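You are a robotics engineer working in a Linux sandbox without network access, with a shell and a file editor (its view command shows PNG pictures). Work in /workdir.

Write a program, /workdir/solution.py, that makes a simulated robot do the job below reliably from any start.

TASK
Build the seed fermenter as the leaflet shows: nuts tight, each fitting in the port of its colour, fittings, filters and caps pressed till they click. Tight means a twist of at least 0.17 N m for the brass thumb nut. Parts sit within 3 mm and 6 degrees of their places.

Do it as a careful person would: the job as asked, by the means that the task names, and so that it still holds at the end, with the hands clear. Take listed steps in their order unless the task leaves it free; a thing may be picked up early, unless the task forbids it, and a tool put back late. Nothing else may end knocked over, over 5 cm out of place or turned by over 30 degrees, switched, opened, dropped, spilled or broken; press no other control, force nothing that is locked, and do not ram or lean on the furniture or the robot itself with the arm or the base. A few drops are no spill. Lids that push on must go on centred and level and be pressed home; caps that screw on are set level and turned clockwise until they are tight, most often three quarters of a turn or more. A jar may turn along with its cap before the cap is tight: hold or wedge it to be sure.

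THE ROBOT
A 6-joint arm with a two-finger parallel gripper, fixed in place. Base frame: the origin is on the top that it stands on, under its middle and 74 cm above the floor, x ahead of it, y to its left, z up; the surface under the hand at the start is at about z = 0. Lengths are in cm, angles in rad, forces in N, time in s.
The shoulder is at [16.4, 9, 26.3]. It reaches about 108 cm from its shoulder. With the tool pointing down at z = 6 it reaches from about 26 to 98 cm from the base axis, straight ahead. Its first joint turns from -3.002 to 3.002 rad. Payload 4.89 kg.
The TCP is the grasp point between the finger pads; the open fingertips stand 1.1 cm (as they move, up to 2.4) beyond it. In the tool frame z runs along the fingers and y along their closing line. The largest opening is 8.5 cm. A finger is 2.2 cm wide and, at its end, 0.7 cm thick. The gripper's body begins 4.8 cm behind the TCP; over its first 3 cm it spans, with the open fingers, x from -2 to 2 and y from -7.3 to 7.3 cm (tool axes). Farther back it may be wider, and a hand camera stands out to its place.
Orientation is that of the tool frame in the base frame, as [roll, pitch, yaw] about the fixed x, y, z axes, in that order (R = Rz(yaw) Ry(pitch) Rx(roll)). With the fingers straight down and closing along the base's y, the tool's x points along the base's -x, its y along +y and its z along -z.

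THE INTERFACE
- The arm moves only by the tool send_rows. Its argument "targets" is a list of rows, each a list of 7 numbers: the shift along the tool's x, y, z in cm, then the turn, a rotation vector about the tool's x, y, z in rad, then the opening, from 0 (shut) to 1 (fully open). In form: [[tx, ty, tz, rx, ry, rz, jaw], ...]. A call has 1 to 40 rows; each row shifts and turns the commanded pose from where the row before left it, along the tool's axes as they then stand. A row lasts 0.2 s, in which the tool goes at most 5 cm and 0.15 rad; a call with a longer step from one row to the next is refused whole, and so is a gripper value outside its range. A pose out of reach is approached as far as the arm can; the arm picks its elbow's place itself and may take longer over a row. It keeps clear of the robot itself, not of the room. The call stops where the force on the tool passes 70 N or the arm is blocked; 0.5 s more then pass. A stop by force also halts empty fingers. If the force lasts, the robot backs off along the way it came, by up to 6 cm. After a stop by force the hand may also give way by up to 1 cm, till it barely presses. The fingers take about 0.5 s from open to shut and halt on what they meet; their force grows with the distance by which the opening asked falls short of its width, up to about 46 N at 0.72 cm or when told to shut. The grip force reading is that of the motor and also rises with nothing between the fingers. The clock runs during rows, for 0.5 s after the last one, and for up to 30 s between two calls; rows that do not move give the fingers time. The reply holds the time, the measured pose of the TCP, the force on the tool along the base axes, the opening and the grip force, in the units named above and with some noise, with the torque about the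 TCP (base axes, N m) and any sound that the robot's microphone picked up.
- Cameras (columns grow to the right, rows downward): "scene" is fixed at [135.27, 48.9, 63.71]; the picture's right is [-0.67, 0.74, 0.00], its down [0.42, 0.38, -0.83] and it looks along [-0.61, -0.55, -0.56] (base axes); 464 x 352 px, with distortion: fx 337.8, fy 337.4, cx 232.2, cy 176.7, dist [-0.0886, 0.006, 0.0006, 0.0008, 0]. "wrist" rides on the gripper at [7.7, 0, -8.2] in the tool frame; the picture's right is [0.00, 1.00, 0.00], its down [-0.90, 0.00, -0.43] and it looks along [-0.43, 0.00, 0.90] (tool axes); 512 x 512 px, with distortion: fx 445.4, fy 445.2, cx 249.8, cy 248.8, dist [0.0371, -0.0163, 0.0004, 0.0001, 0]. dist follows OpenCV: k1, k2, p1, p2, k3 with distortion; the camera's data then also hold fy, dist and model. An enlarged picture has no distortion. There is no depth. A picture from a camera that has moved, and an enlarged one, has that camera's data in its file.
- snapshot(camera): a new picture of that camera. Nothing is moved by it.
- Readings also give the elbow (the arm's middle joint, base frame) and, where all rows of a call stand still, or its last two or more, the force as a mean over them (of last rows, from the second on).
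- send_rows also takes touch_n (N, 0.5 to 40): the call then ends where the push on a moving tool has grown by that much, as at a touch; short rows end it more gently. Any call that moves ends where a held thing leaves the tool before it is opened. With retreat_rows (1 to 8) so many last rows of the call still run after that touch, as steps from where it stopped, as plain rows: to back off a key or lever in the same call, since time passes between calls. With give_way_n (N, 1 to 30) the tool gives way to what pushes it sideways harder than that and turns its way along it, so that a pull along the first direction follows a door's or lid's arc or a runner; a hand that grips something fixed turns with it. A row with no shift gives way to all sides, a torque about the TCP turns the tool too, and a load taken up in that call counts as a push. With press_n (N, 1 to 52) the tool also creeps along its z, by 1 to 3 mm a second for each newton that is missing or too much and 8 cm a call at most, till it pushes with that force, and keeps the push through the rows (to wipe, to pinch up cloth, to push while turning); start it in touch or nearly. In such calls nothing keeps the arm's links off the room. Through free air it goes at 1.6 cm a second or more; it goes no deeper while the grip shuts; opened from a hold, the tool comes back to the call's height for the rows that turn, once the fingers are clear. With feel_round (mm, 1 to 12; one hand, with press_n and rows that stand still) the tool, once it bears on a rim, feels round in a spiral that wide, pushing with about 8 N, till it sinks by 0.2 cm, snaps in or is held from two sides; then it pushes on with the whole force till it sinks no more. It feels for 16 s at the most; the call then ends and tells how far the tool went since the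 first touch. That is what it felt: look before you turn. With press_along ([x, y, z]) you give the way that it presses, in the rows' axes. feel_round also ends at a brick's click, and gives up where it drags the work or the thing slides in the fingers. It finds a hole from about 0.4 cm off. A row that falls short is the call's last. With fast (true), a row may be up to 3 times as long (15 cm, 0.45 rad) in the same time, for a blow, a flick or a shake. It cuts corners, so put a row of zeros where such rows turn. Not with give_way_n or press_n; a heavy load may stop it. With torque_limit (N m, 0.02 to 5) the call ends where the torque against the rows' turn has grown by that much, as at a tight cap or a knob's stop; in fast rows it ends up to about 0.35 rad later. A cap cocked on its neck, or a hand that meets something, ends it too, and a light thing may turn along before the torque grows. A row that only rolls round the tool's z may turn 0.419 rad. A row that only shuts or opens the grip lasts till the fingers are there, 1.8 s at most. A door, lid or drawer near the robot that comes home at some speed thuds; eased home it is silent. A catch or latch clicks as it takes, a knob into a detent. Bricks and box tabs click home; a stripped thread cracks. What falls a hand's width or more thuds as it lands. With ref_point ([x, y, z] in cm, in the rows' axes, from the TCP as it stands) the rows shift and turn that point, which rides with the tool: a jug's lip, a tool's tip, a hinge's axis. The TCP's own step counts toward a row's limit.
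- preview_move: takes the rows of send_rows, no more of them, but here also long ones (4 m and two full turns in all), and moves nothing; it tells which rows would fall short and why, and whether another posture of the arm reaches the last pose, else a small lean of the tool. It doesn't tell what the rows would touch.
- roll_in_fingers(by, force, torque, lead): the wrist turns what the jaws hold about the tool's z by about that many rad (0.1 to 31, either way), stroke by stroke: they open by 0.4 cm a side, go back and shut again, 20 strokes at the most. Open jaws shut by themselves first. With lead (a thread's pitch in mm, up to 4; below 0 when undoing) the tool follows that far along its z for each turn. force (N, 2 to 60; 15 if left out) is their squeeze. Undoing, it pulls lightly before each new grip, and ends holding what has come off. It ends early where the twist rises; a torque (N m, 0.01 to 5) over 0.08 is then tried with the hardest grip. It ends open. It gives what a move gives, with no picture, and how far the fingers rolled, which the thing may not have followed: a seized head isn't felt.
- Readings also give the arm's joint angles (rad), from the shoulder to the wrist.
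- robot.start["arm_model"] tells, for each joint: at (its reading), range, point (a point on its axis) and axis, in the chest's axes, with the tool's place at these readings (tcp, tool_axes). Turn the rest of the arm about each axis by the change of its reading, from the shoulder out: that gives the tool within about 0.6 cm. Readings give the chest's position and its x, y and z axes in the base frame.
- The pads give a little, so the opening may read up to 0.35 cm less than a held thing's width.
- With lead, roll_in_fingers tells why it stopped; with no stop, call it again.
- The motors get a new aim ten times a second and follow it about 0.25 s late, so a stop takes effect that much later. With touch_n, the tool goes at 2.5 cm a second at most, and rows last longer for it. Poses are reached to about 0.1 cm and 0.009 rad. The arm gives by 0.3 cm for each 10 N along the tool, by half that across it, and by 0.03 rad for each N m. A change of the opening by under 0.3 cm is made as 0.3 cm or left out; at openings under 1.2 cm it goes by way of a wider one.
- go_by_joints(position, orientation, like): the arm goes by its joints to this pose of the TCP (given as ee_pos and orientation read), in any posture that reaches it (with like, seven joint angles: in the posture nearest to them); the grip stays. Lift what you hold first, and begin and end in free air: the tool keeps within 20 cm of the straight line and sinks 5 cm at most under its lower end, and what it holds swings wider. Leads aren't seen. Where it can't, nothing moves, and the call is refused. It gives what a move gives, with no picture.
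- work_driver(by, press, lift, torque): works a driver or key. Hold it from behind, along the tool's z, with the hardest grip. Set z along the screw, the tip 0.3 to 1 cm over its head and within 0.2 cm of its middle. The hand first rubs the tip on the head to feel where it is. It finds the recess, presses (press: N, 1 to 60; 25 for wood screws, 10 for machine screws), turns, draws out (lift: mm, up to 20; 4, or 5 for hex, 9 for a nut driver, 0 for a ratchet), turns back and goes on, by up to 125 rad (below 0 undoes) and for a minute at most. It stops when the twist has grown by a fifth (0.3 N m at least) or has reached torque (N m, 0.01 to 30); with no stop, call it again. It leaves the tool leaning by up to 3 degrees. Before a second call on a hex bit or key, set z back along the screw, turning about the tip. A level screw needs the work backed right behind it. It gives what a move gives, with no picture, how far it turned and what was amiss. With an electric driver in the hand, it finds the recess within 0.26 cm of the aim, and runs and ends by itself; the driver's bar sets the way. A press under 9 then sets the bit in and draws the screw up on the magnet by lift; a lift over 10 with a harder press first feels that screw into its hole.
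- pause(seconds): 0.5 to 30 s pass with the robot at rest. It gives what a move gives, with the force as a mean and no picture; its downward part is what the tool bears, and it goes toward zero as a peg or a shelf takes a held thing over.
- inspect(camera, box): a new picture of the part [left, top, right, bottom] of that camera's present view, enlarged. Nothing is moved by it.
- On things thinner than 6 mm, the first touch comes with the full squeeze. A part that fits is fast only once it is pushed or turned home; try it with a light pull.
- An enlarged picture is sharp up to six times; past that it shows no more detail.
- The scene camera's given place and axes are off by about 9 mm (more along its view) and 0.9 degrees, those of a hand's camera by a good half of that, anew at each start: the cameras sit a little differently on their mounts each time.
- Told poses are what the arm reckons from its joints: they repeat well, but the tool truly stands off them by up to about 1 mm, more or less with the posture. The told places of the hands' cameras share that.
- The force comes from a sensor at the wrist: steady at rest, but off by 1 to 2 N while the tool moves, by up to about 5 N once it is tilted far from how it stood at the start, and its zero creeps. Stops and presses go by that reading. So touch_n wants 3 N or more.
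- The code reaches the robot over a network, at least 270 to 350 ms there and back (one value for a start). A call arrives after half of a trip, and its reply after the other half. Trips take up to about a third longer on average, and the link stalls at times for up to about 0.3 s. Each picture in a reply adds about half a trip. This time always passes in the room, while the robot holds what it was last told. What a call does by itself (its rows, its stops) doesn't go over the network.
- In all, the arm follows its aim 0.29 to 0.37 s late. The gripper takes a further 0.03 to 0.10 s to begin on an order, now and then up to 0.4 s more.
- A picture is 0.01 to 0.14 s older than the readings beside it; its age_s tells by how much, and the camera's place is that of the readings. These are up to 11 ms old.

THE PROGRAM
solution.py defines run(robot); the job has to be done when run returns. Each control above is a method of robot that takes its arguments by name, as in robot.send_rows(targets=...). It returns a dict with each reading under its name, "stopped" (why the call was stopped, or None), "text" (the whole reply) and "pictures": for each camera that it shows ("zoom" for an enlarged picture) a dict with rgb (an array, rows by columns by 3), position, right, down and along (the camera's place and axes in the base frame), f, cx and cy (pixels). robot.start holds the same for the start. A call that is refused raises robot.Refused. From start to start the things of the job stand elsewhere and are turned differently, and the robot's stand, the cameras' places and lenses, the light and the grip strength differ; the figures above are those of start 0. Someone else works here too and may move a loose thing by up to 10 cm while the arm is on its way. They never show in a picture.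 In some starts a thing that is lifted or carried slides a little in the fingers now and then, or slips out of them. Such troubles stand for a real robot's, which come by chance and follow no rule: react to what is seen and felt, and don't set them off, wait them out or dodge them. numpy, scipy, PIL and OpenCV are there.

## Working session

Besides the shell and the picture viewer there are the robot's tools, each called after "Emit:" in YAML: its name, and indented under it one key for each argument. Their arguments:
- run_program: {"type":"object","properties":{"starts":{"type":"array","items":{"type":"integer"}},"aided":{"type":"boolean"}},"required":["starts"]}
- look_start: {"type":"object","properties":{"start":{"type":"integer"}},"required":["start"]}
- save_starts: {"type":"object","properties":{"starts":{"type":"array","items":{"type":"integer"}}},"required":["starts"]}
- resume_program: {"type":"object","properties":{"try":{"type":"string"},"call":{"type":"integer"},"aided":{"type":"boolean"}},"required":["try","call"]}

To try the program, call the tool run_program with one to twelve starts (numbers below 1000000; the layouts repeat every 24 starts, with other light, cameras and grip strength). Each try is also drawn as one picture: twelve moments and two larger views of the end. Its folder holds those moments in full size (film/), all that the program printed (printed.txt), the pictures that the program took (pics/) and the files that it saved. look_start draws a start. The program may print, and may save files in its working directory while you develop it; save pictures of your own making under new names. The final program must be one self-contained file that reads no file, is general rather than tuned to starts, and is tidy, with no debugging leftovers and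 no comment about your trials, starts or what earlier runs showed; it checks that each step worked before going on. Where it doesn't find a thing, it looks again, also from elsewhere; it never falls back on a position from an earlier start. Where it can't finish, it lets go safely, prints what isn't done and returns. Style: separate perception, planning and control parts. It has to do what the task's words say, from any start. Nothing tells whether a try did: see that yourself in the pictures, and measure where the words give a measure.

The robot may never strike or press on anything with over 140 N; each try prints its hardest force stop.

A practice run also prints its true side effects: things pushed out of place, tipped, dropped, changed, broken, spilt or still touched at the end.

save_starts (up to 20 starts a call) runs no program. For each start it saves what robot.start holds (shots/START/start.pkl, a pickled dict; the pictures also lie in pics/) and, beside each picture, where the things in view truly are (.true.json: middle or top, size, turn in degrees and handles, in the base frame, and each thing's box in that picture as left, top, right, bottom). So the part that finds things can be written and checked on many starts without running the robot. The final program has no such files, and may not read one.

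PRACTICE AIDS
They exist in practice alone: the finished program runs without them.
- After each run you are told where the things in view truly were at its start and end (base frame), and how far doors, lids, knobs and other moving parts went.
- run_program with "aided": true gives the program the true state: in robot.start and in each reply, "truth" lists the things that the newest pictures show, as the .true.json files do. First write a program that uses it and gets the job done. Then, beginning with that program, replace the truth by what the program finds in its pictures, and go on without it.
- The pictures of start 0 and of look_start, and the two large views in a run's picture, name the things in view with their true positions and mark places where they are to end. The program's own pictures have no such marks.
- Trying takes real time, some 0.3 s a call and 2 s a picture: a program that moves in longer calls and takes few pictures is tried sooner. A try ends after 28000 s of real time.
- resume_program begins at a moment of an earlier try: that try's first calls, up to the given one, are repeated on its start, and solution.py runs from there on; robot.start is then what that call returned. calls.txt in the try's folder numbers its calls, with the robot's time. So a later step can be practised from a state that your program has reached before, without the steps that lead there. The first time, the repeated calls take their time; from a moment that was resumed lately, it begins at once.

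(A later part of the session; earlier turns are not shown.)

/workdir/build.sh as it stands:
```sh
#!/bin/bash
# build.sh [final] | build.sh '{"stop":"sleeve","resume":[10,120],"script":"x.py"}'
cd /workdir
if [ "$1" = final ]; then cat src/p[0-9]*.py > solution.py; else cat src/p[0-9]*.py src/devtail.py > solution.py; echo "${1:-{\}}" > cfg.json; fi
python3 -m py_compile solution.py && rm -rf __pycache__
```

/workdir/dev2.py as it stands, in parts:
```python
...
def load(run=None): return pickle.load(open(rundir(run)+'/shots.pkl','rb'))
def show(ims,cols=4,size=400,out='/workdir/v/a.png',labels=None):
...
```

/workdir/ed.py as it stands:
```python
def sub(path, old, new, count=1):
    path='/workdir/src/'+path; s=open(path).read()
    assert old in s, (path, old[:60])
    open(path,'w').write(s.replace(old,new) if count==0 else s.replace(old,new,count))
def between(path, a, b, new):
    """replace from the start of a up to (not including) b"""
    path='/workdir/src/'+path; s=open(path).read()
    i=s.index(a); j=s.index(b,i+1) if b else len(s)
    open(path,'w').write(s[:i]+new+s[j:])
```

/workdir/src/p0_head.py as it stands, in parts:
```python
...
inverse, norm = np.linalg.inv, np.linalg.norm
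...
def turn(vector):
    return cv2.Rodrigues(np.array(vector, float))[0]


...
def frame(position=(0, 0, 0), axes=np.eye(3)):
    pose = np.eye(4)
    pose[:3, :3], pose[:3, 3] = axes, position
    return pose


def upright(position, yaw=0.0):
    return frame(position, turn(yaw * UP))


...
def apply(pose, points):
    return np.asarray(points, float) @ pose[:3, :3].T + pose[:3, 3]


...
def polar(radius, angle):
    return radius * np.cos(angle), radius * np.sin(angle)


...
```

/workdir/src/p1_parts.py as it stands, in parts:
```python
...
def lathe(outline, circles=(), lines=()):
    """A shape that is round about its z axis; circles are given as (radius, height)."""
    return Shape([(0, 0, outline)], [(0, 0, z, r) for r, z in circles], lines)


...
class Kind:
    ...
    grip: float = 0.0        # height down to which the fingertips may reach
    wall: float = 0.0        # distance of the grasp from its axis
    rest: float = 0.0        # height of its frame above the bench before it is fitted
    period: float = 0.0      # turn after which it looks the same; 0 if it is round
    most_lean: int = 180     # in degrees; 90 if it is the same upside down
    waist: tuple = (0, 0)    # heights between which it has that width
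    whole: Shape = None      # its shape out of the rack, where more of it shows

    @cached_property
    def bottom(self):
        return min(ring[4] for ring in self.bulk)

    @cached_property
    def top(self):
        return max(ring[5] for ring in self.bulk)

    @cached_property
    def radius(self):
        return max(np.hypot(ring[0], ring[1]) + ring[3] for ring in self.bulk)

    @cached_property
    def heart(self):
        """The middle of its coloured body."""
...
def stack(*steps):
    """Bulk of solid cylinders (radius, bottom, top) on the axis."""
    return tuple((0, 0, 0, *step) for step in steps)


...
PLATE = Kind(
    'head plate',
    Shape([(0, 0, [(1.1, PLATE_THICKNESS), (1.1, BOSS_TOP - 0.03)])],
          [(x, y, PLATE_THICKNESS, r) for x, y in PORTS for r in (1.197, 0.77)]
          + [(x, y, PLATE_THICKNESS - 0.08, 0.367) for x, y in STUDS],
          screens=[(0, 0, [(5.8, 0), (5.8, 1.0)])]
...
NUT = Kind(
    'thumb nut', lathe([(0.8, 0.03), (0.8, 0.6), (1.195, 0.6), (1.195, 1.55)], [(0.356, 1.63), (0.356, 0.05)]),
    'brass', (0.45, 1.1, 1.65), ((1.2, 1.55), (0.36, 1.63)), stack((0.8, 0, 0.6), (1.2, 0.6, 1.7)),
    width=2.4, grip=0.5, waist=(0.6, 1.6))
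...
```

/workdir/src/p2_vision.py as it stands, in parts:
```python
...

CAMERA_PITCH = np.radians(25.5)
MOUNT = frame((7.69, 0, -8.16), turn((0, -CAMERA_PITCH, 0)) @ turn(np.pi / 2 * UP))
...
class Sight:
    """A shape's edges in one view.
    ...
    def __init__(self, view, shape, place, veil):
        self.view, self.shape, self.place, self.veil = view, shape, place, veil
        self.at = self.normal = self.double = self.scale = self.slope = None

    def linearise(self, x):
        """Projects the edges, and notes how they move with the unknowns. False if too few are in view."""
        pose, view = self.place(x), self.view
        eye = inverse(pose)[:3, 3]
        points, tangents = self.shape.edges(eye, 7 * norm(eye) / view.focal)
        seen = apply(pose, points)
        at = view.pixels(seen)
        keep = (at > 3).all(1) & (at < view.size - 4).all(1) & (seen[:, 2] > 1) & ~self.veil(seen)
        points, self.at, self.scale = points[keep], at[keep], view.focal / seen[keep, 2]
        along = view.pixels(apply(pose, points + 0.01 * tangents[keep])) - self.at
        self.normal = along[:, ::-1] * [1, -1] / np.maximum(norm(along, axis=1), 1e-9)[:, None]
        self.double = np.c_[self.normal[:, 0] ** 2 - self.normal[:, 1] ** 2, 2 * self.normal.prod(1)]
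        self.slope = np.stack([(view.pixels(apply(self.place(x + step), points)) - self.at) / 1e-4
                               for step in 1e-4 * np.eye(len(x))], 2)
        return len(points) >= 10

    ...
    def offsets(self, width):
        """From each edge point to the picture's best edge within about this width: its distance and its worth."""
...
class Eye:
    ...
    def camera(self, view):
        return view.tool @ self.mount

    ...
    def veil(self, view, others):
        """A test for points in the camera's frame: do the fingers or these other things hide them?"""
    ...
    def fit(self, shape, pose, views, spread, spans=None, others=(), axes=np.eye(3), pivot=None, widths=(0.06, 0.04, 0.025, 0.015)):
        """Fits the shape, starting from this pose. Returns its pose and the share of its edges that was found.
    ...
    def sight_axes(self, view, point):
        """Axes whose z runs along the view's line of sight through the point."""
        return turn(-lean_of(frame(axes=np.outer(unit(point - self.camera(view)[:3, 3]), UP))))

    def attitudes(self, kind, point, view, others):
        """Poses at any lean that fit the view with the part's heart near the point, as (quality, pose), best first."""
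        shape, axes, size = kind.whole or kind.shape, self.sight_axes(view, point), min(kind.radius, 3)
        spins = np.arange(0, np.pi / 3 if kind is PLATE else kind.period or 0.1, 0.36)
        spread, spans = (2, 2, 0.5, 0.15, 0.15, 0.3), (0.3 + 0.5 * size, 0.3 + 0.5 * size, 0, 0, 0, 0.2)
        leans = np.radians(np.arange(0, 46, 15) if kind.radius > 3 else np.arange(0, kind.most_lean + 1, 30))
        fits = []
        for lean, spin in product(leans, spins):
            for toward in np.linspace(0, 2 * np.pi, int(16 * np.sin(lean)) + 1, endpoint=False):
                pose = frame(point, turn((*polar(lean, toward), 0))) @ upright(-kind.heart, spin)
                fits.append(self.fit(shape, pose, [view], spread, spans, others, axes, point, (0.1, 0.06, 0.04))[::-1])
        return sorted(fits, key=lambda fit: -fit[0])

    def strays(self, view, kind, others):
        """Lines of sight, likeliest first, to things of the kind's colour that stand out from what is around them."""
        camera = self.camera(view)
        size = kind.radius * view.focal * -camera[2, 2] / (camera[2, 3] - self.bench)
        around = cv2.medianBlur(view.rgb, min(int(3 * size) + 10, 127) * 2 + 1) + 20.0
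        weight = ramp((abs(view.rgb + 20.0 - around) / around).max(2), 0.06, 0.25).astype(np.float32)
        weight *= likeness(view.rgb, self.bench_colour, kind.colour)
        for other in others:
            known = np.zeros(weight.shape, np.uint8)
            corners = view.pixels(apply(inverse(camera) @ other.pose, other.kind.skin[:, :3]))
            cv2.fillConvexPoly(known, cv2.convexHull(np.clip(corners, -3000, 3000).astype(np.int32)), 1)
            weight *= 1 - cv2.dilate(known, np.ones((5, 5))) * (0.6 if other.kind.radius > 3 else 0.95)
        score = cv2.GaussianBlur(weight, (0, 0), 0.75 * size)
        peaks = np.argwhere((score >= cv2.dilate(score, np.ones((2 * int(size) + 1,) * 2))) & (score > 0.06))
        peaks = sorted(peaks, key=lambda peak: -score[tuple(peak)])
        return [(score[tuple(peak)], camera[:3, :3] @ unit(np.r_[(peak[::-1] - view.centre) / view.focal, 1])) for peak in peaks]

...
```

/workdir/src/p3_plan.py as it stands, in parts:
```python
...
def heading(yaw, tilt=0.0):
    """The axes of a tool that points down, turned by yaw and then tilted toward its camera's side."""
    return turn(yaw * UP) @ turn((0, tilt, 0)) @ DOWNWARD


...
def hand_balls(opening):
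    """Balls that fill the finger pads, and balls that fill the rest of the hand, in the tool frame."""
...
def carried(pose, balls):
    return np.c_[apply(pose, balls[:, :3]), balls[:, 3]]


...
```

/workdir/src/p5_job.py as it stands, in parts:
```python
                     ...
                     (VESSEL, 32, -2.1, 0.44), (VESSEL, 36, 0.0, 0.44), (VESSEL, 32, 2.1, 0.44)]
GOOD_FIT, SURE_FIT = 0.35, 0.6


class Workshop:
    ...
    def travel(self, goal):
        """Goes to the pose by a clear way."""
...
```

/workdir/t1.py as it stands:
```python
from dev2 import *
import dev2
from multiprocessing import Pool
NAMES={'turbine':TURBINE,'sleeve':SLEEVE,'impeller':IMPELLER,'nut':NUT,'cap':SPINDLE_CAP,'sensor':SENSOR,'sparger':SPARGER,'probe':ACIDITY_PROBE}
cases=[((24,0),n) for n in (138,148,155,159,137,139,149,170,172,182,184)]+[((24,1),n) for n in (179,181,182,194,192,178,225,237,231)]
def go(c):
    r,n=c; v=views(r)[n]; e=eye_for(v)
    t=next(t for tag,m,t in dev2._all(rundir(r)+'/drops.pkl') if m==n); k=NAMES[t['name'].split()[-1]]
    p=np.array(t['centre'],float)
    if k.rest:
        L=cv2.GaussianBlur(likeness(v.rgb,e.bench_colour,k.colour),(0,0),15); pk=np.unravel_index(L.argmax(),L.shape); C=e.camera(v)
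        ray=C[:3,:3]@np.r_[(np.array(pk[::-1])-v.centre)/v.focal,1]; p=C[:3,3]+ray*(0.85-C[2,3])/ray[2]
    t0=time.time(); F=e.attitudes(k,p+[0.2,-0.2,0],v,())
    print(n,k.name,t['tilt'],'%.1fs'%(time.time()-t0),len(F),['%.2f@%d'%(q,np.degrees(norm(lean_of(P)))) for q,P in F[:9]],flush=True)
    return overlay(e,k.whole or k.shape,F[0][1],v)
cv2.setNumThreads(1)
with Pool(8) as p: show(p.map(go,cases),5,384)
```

View /workdir/v/a.png

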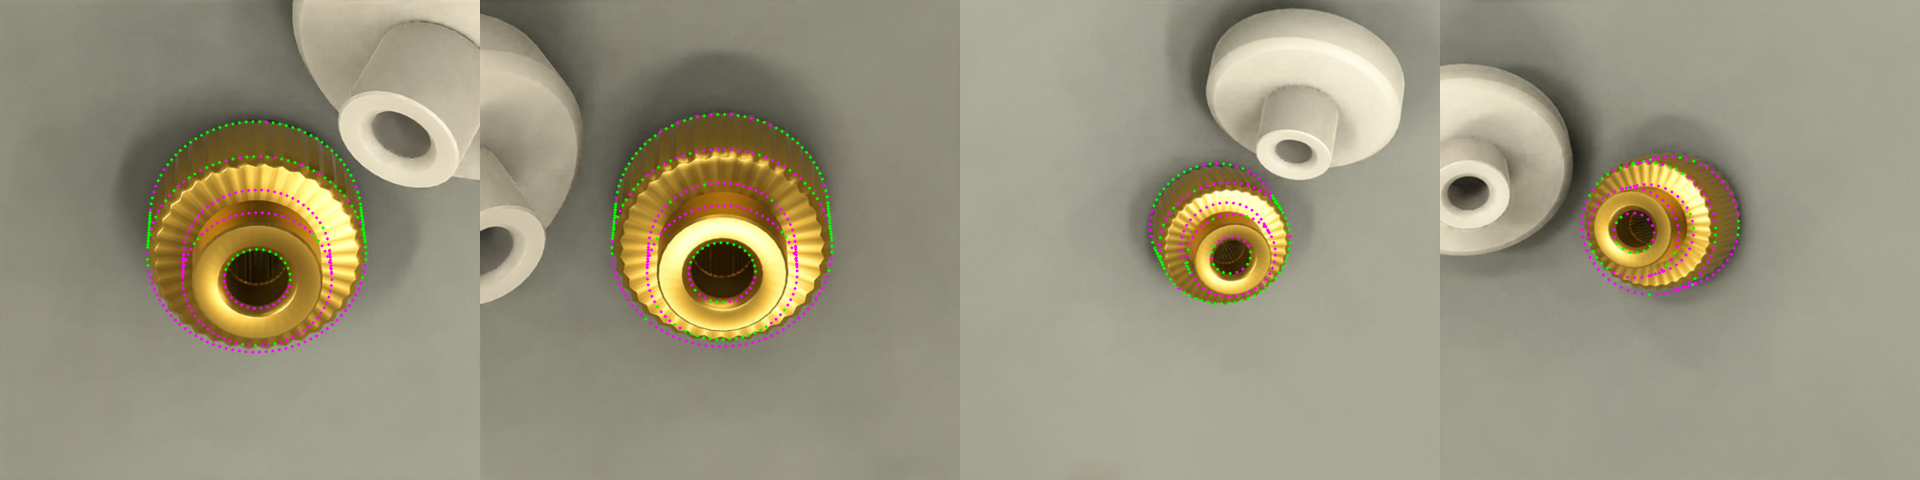

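```bash
cd /workdir && cat > e1.py <<'E'
from ed import *
P='p1_parts.py'
sub(P,"lathe([(0.8, 0.03), (0.8, 0.6), (1.195, 0.6), (1.195, 1.55)], [(0.356, 1.63), (0.356, 0.05)])","lathe([(0.68, 0.03), (0.68, 0.6), (1.19, 0.68), (1.195, 1.55)], [(0.356, 1.63), (0.356, 0.08)])")
sub(P,"stack((0.8, 0, 0.6), (1.2, 0.6, 1.7))","stack((0.7, 0, 0.6), (1.2, 0.6, 1.7))")
P='p2_vision.py'
sub(P,"self.scale = self.slope = None","self.scale = self.stretch = self.slope = None")
sub(P,"""        self.double = np.c_""","""        self.stretch = norm(along, axis=1) / (0.01 * self.scale)
        self.double = np.c_""")
between(P,"    def attitudes(","    def strays(",'''    def evidence(self, shape, pose, views, others):
        """How much more of the shape's edges these views bear out than chance would."""
        total = 0.0
        for view in views:
            sight = Sight(view, shape, lambda x, view=view: inverse(self.camera(view)) @ pose, self.veil(view, others))
            if sight.linearise(np.zeros(1)):
                gap, worth = sight.offsets(0.03)
                total += (worth * (abs(gap) < np.maximum(0.035, 1.3 / sight.scale)) - GOOD_FIT) @ sight.stretch
        return total

    def attitudes(self, kind, point, view, others):
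        """Poses at any lean that fit the view with the part's heart near the point; the best come first."""
        shape, axes, span = kind.whole or kind.shape, self.sight_axes(view, point), min(0.3 + 0.5 * kind.size, 2)
        leans = np.arange(0, 46, 15) if kind.radius > 3 else np.arange(0, kind.most_lean + 1, 30)
        spins = np.arange(0, np.pi / 3 if kind is PLATE else kind.period or 0.1, 0.36)
        starts = [frame(point, turn((*polar(lean, toward), 0))) @ upright((0, 0, 0), spin) @ frame(-kind.heart)
                  for lean, spin in product(np.radians(leans), spins)
                  for toward in np.linspace(0, 2 * np.pi, int(16 * np.sin(lean)) + 1, endpoint=False)]
        poses = [self.fit(shape, start, [view], (2, 2, 0.5, 0.15, 0.15, 0.3), (span, span, 0, 0, 0, 0.2), others,
                          axes, point, (0.1, 0.06, 0.04))[0] for start in starts]
        return sorted(poses, key=lambda pose: -self.evidence(shape, pose, [view], others))

''')
sub(P,"CAMERA_PITCH = np","GOOD_FIT, SURE_FIT = 0.35, 0.6\nCAMERA_PITCH = np")
sub('p5_job.py',"GOOD_FIT, SURE_FIT = 0.35, 0.6\n","")
sub('p1_parts.py',"""    @cached_property
    def reach(self):""","""    @cached_property
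    def size(self):
        \"\"\"Half the length of that body.\"\"\"
        return max(self.radius, np.ptp(self.waist) / 2)

    @cached_property
    def reach(self):""")
E
python3 e1.py && sed -i 's/print(n,k.name.*/S=k.whole or k.shape; print(n,k.name,t["tilt"],"%.1fs"%(time.time()-t0),["%.0f@%d"%(e.evidence(S,P,[v],()),np.degrees(norm(lean_of(P)))) for P in F[:9]],flush=True)/; s/F\[0\]\[1\]/F[0]/; s/Pool(8)/Pool(2)/; s/,137,139,149/,149,150/; s/(179,181/(181,180,191,206,227,229,207/' t1.py && OMP_NUM_THREADS=1 python3 t1.py
```

```text
138 sleeve 90 1.7s ['35@90', '35@89', '31@90', '31@90', '29@86', '21@61', '20@89', '20@63', '20@58']
148 spindle cap 89 2.1s ['41@88', '41@88', '29@93', '26@123', '21@85', '20@59', '15@94', '14@62', '11@154']
155 spindle cap 89 2.2s ['36@88', '36@88', '35@88', '30@92', '28@92', '26@90', '26@90', '21@88', '21@119']
159 temperature sensor 90 6.8s ['37@89', '36@89', '20@60', '19@122', '12@173', '7@119', '2@150', '-1@58', '-3@155']
170 sleeve 90 3.0s ['78@90', '72@85', '64@89', '63@89', '58@99', '38@69', '34@74', '33@62', '32@62']
149 thumb nut 0 3.9s ['58@1', '31@119', '29@30', '25@176', '20@122', '20@90', '19@59', '19@62', '18@117']
172 sleeve 90 2.9s ['82@91', '77@88', '77@88', '73@90', '73@92', '36@36', '32@59', '31@61', '30@57']
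150 thumb nut 0 4.0s ['61@0', '30@178', '29@32', '28@31', '22@150', '20@22', '19@29', '18@119', '17@60']
182 spindle cap 89 4.1s ['84@89', '83@89', '83@89', '72@91', '71@91', '54@153', '53@151', '47@28', '46@30']
184 spindle cap 89 4.0s ['87@89', '81@89', '69@84', '57@99', '57@118', '56@118', '48@93', '44@56', '42@96']
191 thumb nut 0 4.1s ['67@1', '33@177', '32@32', '25@24', '24@32', '21@20', '19@21', '18@121', '17@121']
181 thumb nut 180 4.3s ['104@176', '39@0', '38@151', '37@149', '36@150', '33@21', '32@33', '32@151', '31@148']
206 thumb nut 180 4.0s ['88@178', '45@1', '27@160', '24@52', '23@33', '22@35', '22@59', '22@30', '20@53']
180 thumb nut 0 4.6s ['63@3', '40@28', '40@22', '38@23', '35@28', '32@179', '31@27', '28@23', '25@58']
227 thumb nut 180 7.1s ['145@177', '71@29', '69@3', '63@158', '62@21', '62@26', '60@50', '60@50', '58@37']
229 air sparger 90 8.0s ['29@89', '12@91', '3@29', '-0@116', '-4@1', '-4@89', '-5@117', '-6@27', '-7@92']
194 acidity probe 88 8.3s ['48@89', '29@118', '11@65', '-1@30', '-1@56', '-2@147', '-2@90', '-3@85', '-6@28']
207 air sparger 90 7.5s ['32@89', '15@94', '12@28', '2@30', '1@119', '-0@151', '-1@117', '-2@92', '-6@88']
192 thumb nut 180 4.0s ['82@178', '48@2', '26@20', '25@28', '24@121', '23@21', '22@155', '22@58', '22@57']
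178 sleeve 0 1.8s ['51@0', '24@58', '21@27', '10@24', '9@25', '7@88', '6@89', '5@62', '5@18']
182 air sparger 90 7.4s ['41@89', '5@58', '0@120', '-3@4', '-6@117', '-8@117', '-9@92', '-9@26', '-10@88']
225 thumb nut 180 6.5s ['157@178', '79@1', '61@162', '53@28', '52@52', '51@120', '51@58', '49@58', '42@151']
237 acidity probe 88 7.1s ['65@88', '64@88', '18@115', '8@58', '3@147', '-1@87', '-1@91', '-3@142', '-6@27']
231 air sparger 90 7.6s ['25@90', '14@117', '12@93', '3@84', '-1@30', '-2@151', '-2@32', '-2@58', '-4@142']
```

```bash
cd /workdir && cat > x3.py <<'E'
arm=job.arm; S=robot.start['pictures']['scene']
C=np.array([S['right'],S['down'],S['along']]); out=[]
for yaw in (0.55+1.57, 0.55, 0.55-1.57):
    goal=frame((85,18,42),heading(yaw))
    job.shop.travel(goal)
    p=C@(np.array([85,18,53.])-S['position']); u=p[:2]/p[2]*S['f']+[S['cx'],S['cy']]
    box=[int(np.clip(u[0]-90,0,283)),int(np.clip(u[1]-90,0,171))]; box+=[box[0]+180,box[1]+180]
    r=robot.inspect(camera='scene',box=box); out.append((r['pictures']['zoom'],arm.pose,arm.opening))
pickle.dump(out,open('hand.pkl','wb'))
E
sed -i 's/(85,18,42)/(85,15,25)/; s/85,18,53/85,15,36/' x3.py; ./build.sh '{"script":"x3.py"}'
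```

```text
(no output)
```

Emit:
run_program:
  starts: [0]

```text
start 0: the program ran to its end; ended at 13 s after 6 calls; force stops 0; side effects: none; picture: runs/025_start0/film.png
truly, at the start (base frame, cm): fermenter vessel middle [72.0, -1.3, 7.5], turned 172.0 degrees; steel turbine middle [92.5, 2.4, 1.2], turned 173.0 degrees; white spacer sleeve middle [85.9, 1.9, 1.0], turned -148.0 degrees; teal impeller middle [97.8, 8.9, 1.2], turned 157.0 degrees; red seal ring middle [110.8, -2.2, 0.6], turned -161.0 degrees; beige head plate middle [93.1, -10.7, 1.7], turned -179.0 degrees; purple spindle cap middle [97.9, 0.1, 0.7], turned -149.0 degrees; brass thumb nut middle [63.8, 12.2, 0.9], turned -179.0 degrees; brass thumb nut middle [50.7, -6.5, 0.9], turned -173.0 degrees; brass thumb nut middle [41.4, -2.5, 0.9], turned -144.0 degrees; red acidity probe middle [39.3, -18.7, 7.1], turned 169.0 degrees; blue oxygen probe middle [56.6, -22.0, 7.1], turned 169.0 degrees; yellow temperature sensor middle [43.6, -19.5, 7.0], turned 169.0 degrees; green air sparger middle [34.9, -17.9, 7.5], turned 169.0 degrees; orange sample pipe middle [52.2, -21.2, 7.0], turned 169.0 degrees; black blanking bung middle [60.9, -22.8, 9.8], turned 169.0 degrees
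truly, at the end (base frame, cm): fermenter vessel middle [72.0, -1.3, 7.5], turned 172.0 degrees; steel turbine middle [92.5, 2.4, 1.2], turned 173.0 degrees; white spacer sleeve middle [85.9, 1.9, 1.0], turned -148.0 degrees; teal impeller middle [97.8, 8.9, 1.2], turned 157.0 degrees; red seal ring middle [110.8, -2.2, 0.6], turned -161.0 degrees; beige head plate middle [93.1, -10.7, 1.7], turned -179.0 degrees; purple spindle cap middle [97.9, 0.1, 0.7], turned -149.0 degrees; brass thumb nut middle [63.8, 12.2, 0.9], turned -179.0 degrees; brass thumb nut middle [50.7, -6.5, 0.9], turned -173.0 degrees; brass thumb nut middle [41.4, -2.5, 0.9], turned -144.0 degrees; blue oxygen probe middle [56.6, -22.0, 7.1], turned 169.0 degrees; yellow temperature sensor middle [43.6, -19.5, 7.0], turned 169.0 degrees; orange sample pipe middle [52.2, -21.2, 7.0], turned 169.0 degrees; black blanking bung middle [60.9, -22.8, 9.8], turned 169.0 degrees; green inlet filter middle [56.9, 7.2, 1.5], turned -153.0 degrees; orange sample cap middle [53.9, 12.2, 0.9], turned -148.0 degrees
```

```bash
cd /workdir && python3 -c "
from dev2 import *
ims=[]
for pic,T,o in pickle.load(open('runs/025_start0/hand.pkl','rb')):
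    im=cv2.resize(pic['rgb'],None,fx=1.5,fy=1.5,interpolation=cv2.INTER_CUBIC); C=np.array([pic['right'],pic['down'],pic['along']])
    im=np.clip(255*(im/255.)**0.6,0,255).astype(np.uint8)
    for b in carried(T,np.vstack(hand_balls(o))):
        if b[3]<2: continue
        p=C@(b[:3]-pic['position']); u=(p[:2]/p[2]*pic['f']+[pic['cx'],pic['cy']])*1.5
        cv2.circle(im,tuple(u.astype(int)),int(b[3]/p[2]*pic['f']*1.5),(255,0,0),1)
    for q in ((0,0,0),(-5.1,0,-8.6)):
        p=C@(apply(T,q)-pic['position']); u=(p[:2]/p[2]*pic['f']+[pic['cx'],pic['cy']])*1.5; cv2.circle(im,tuple(u.astype(int)),3,(0,255,0),-1)
    ims.append(im)
show(ims,3,640)
"
```

```text
(no output)
```

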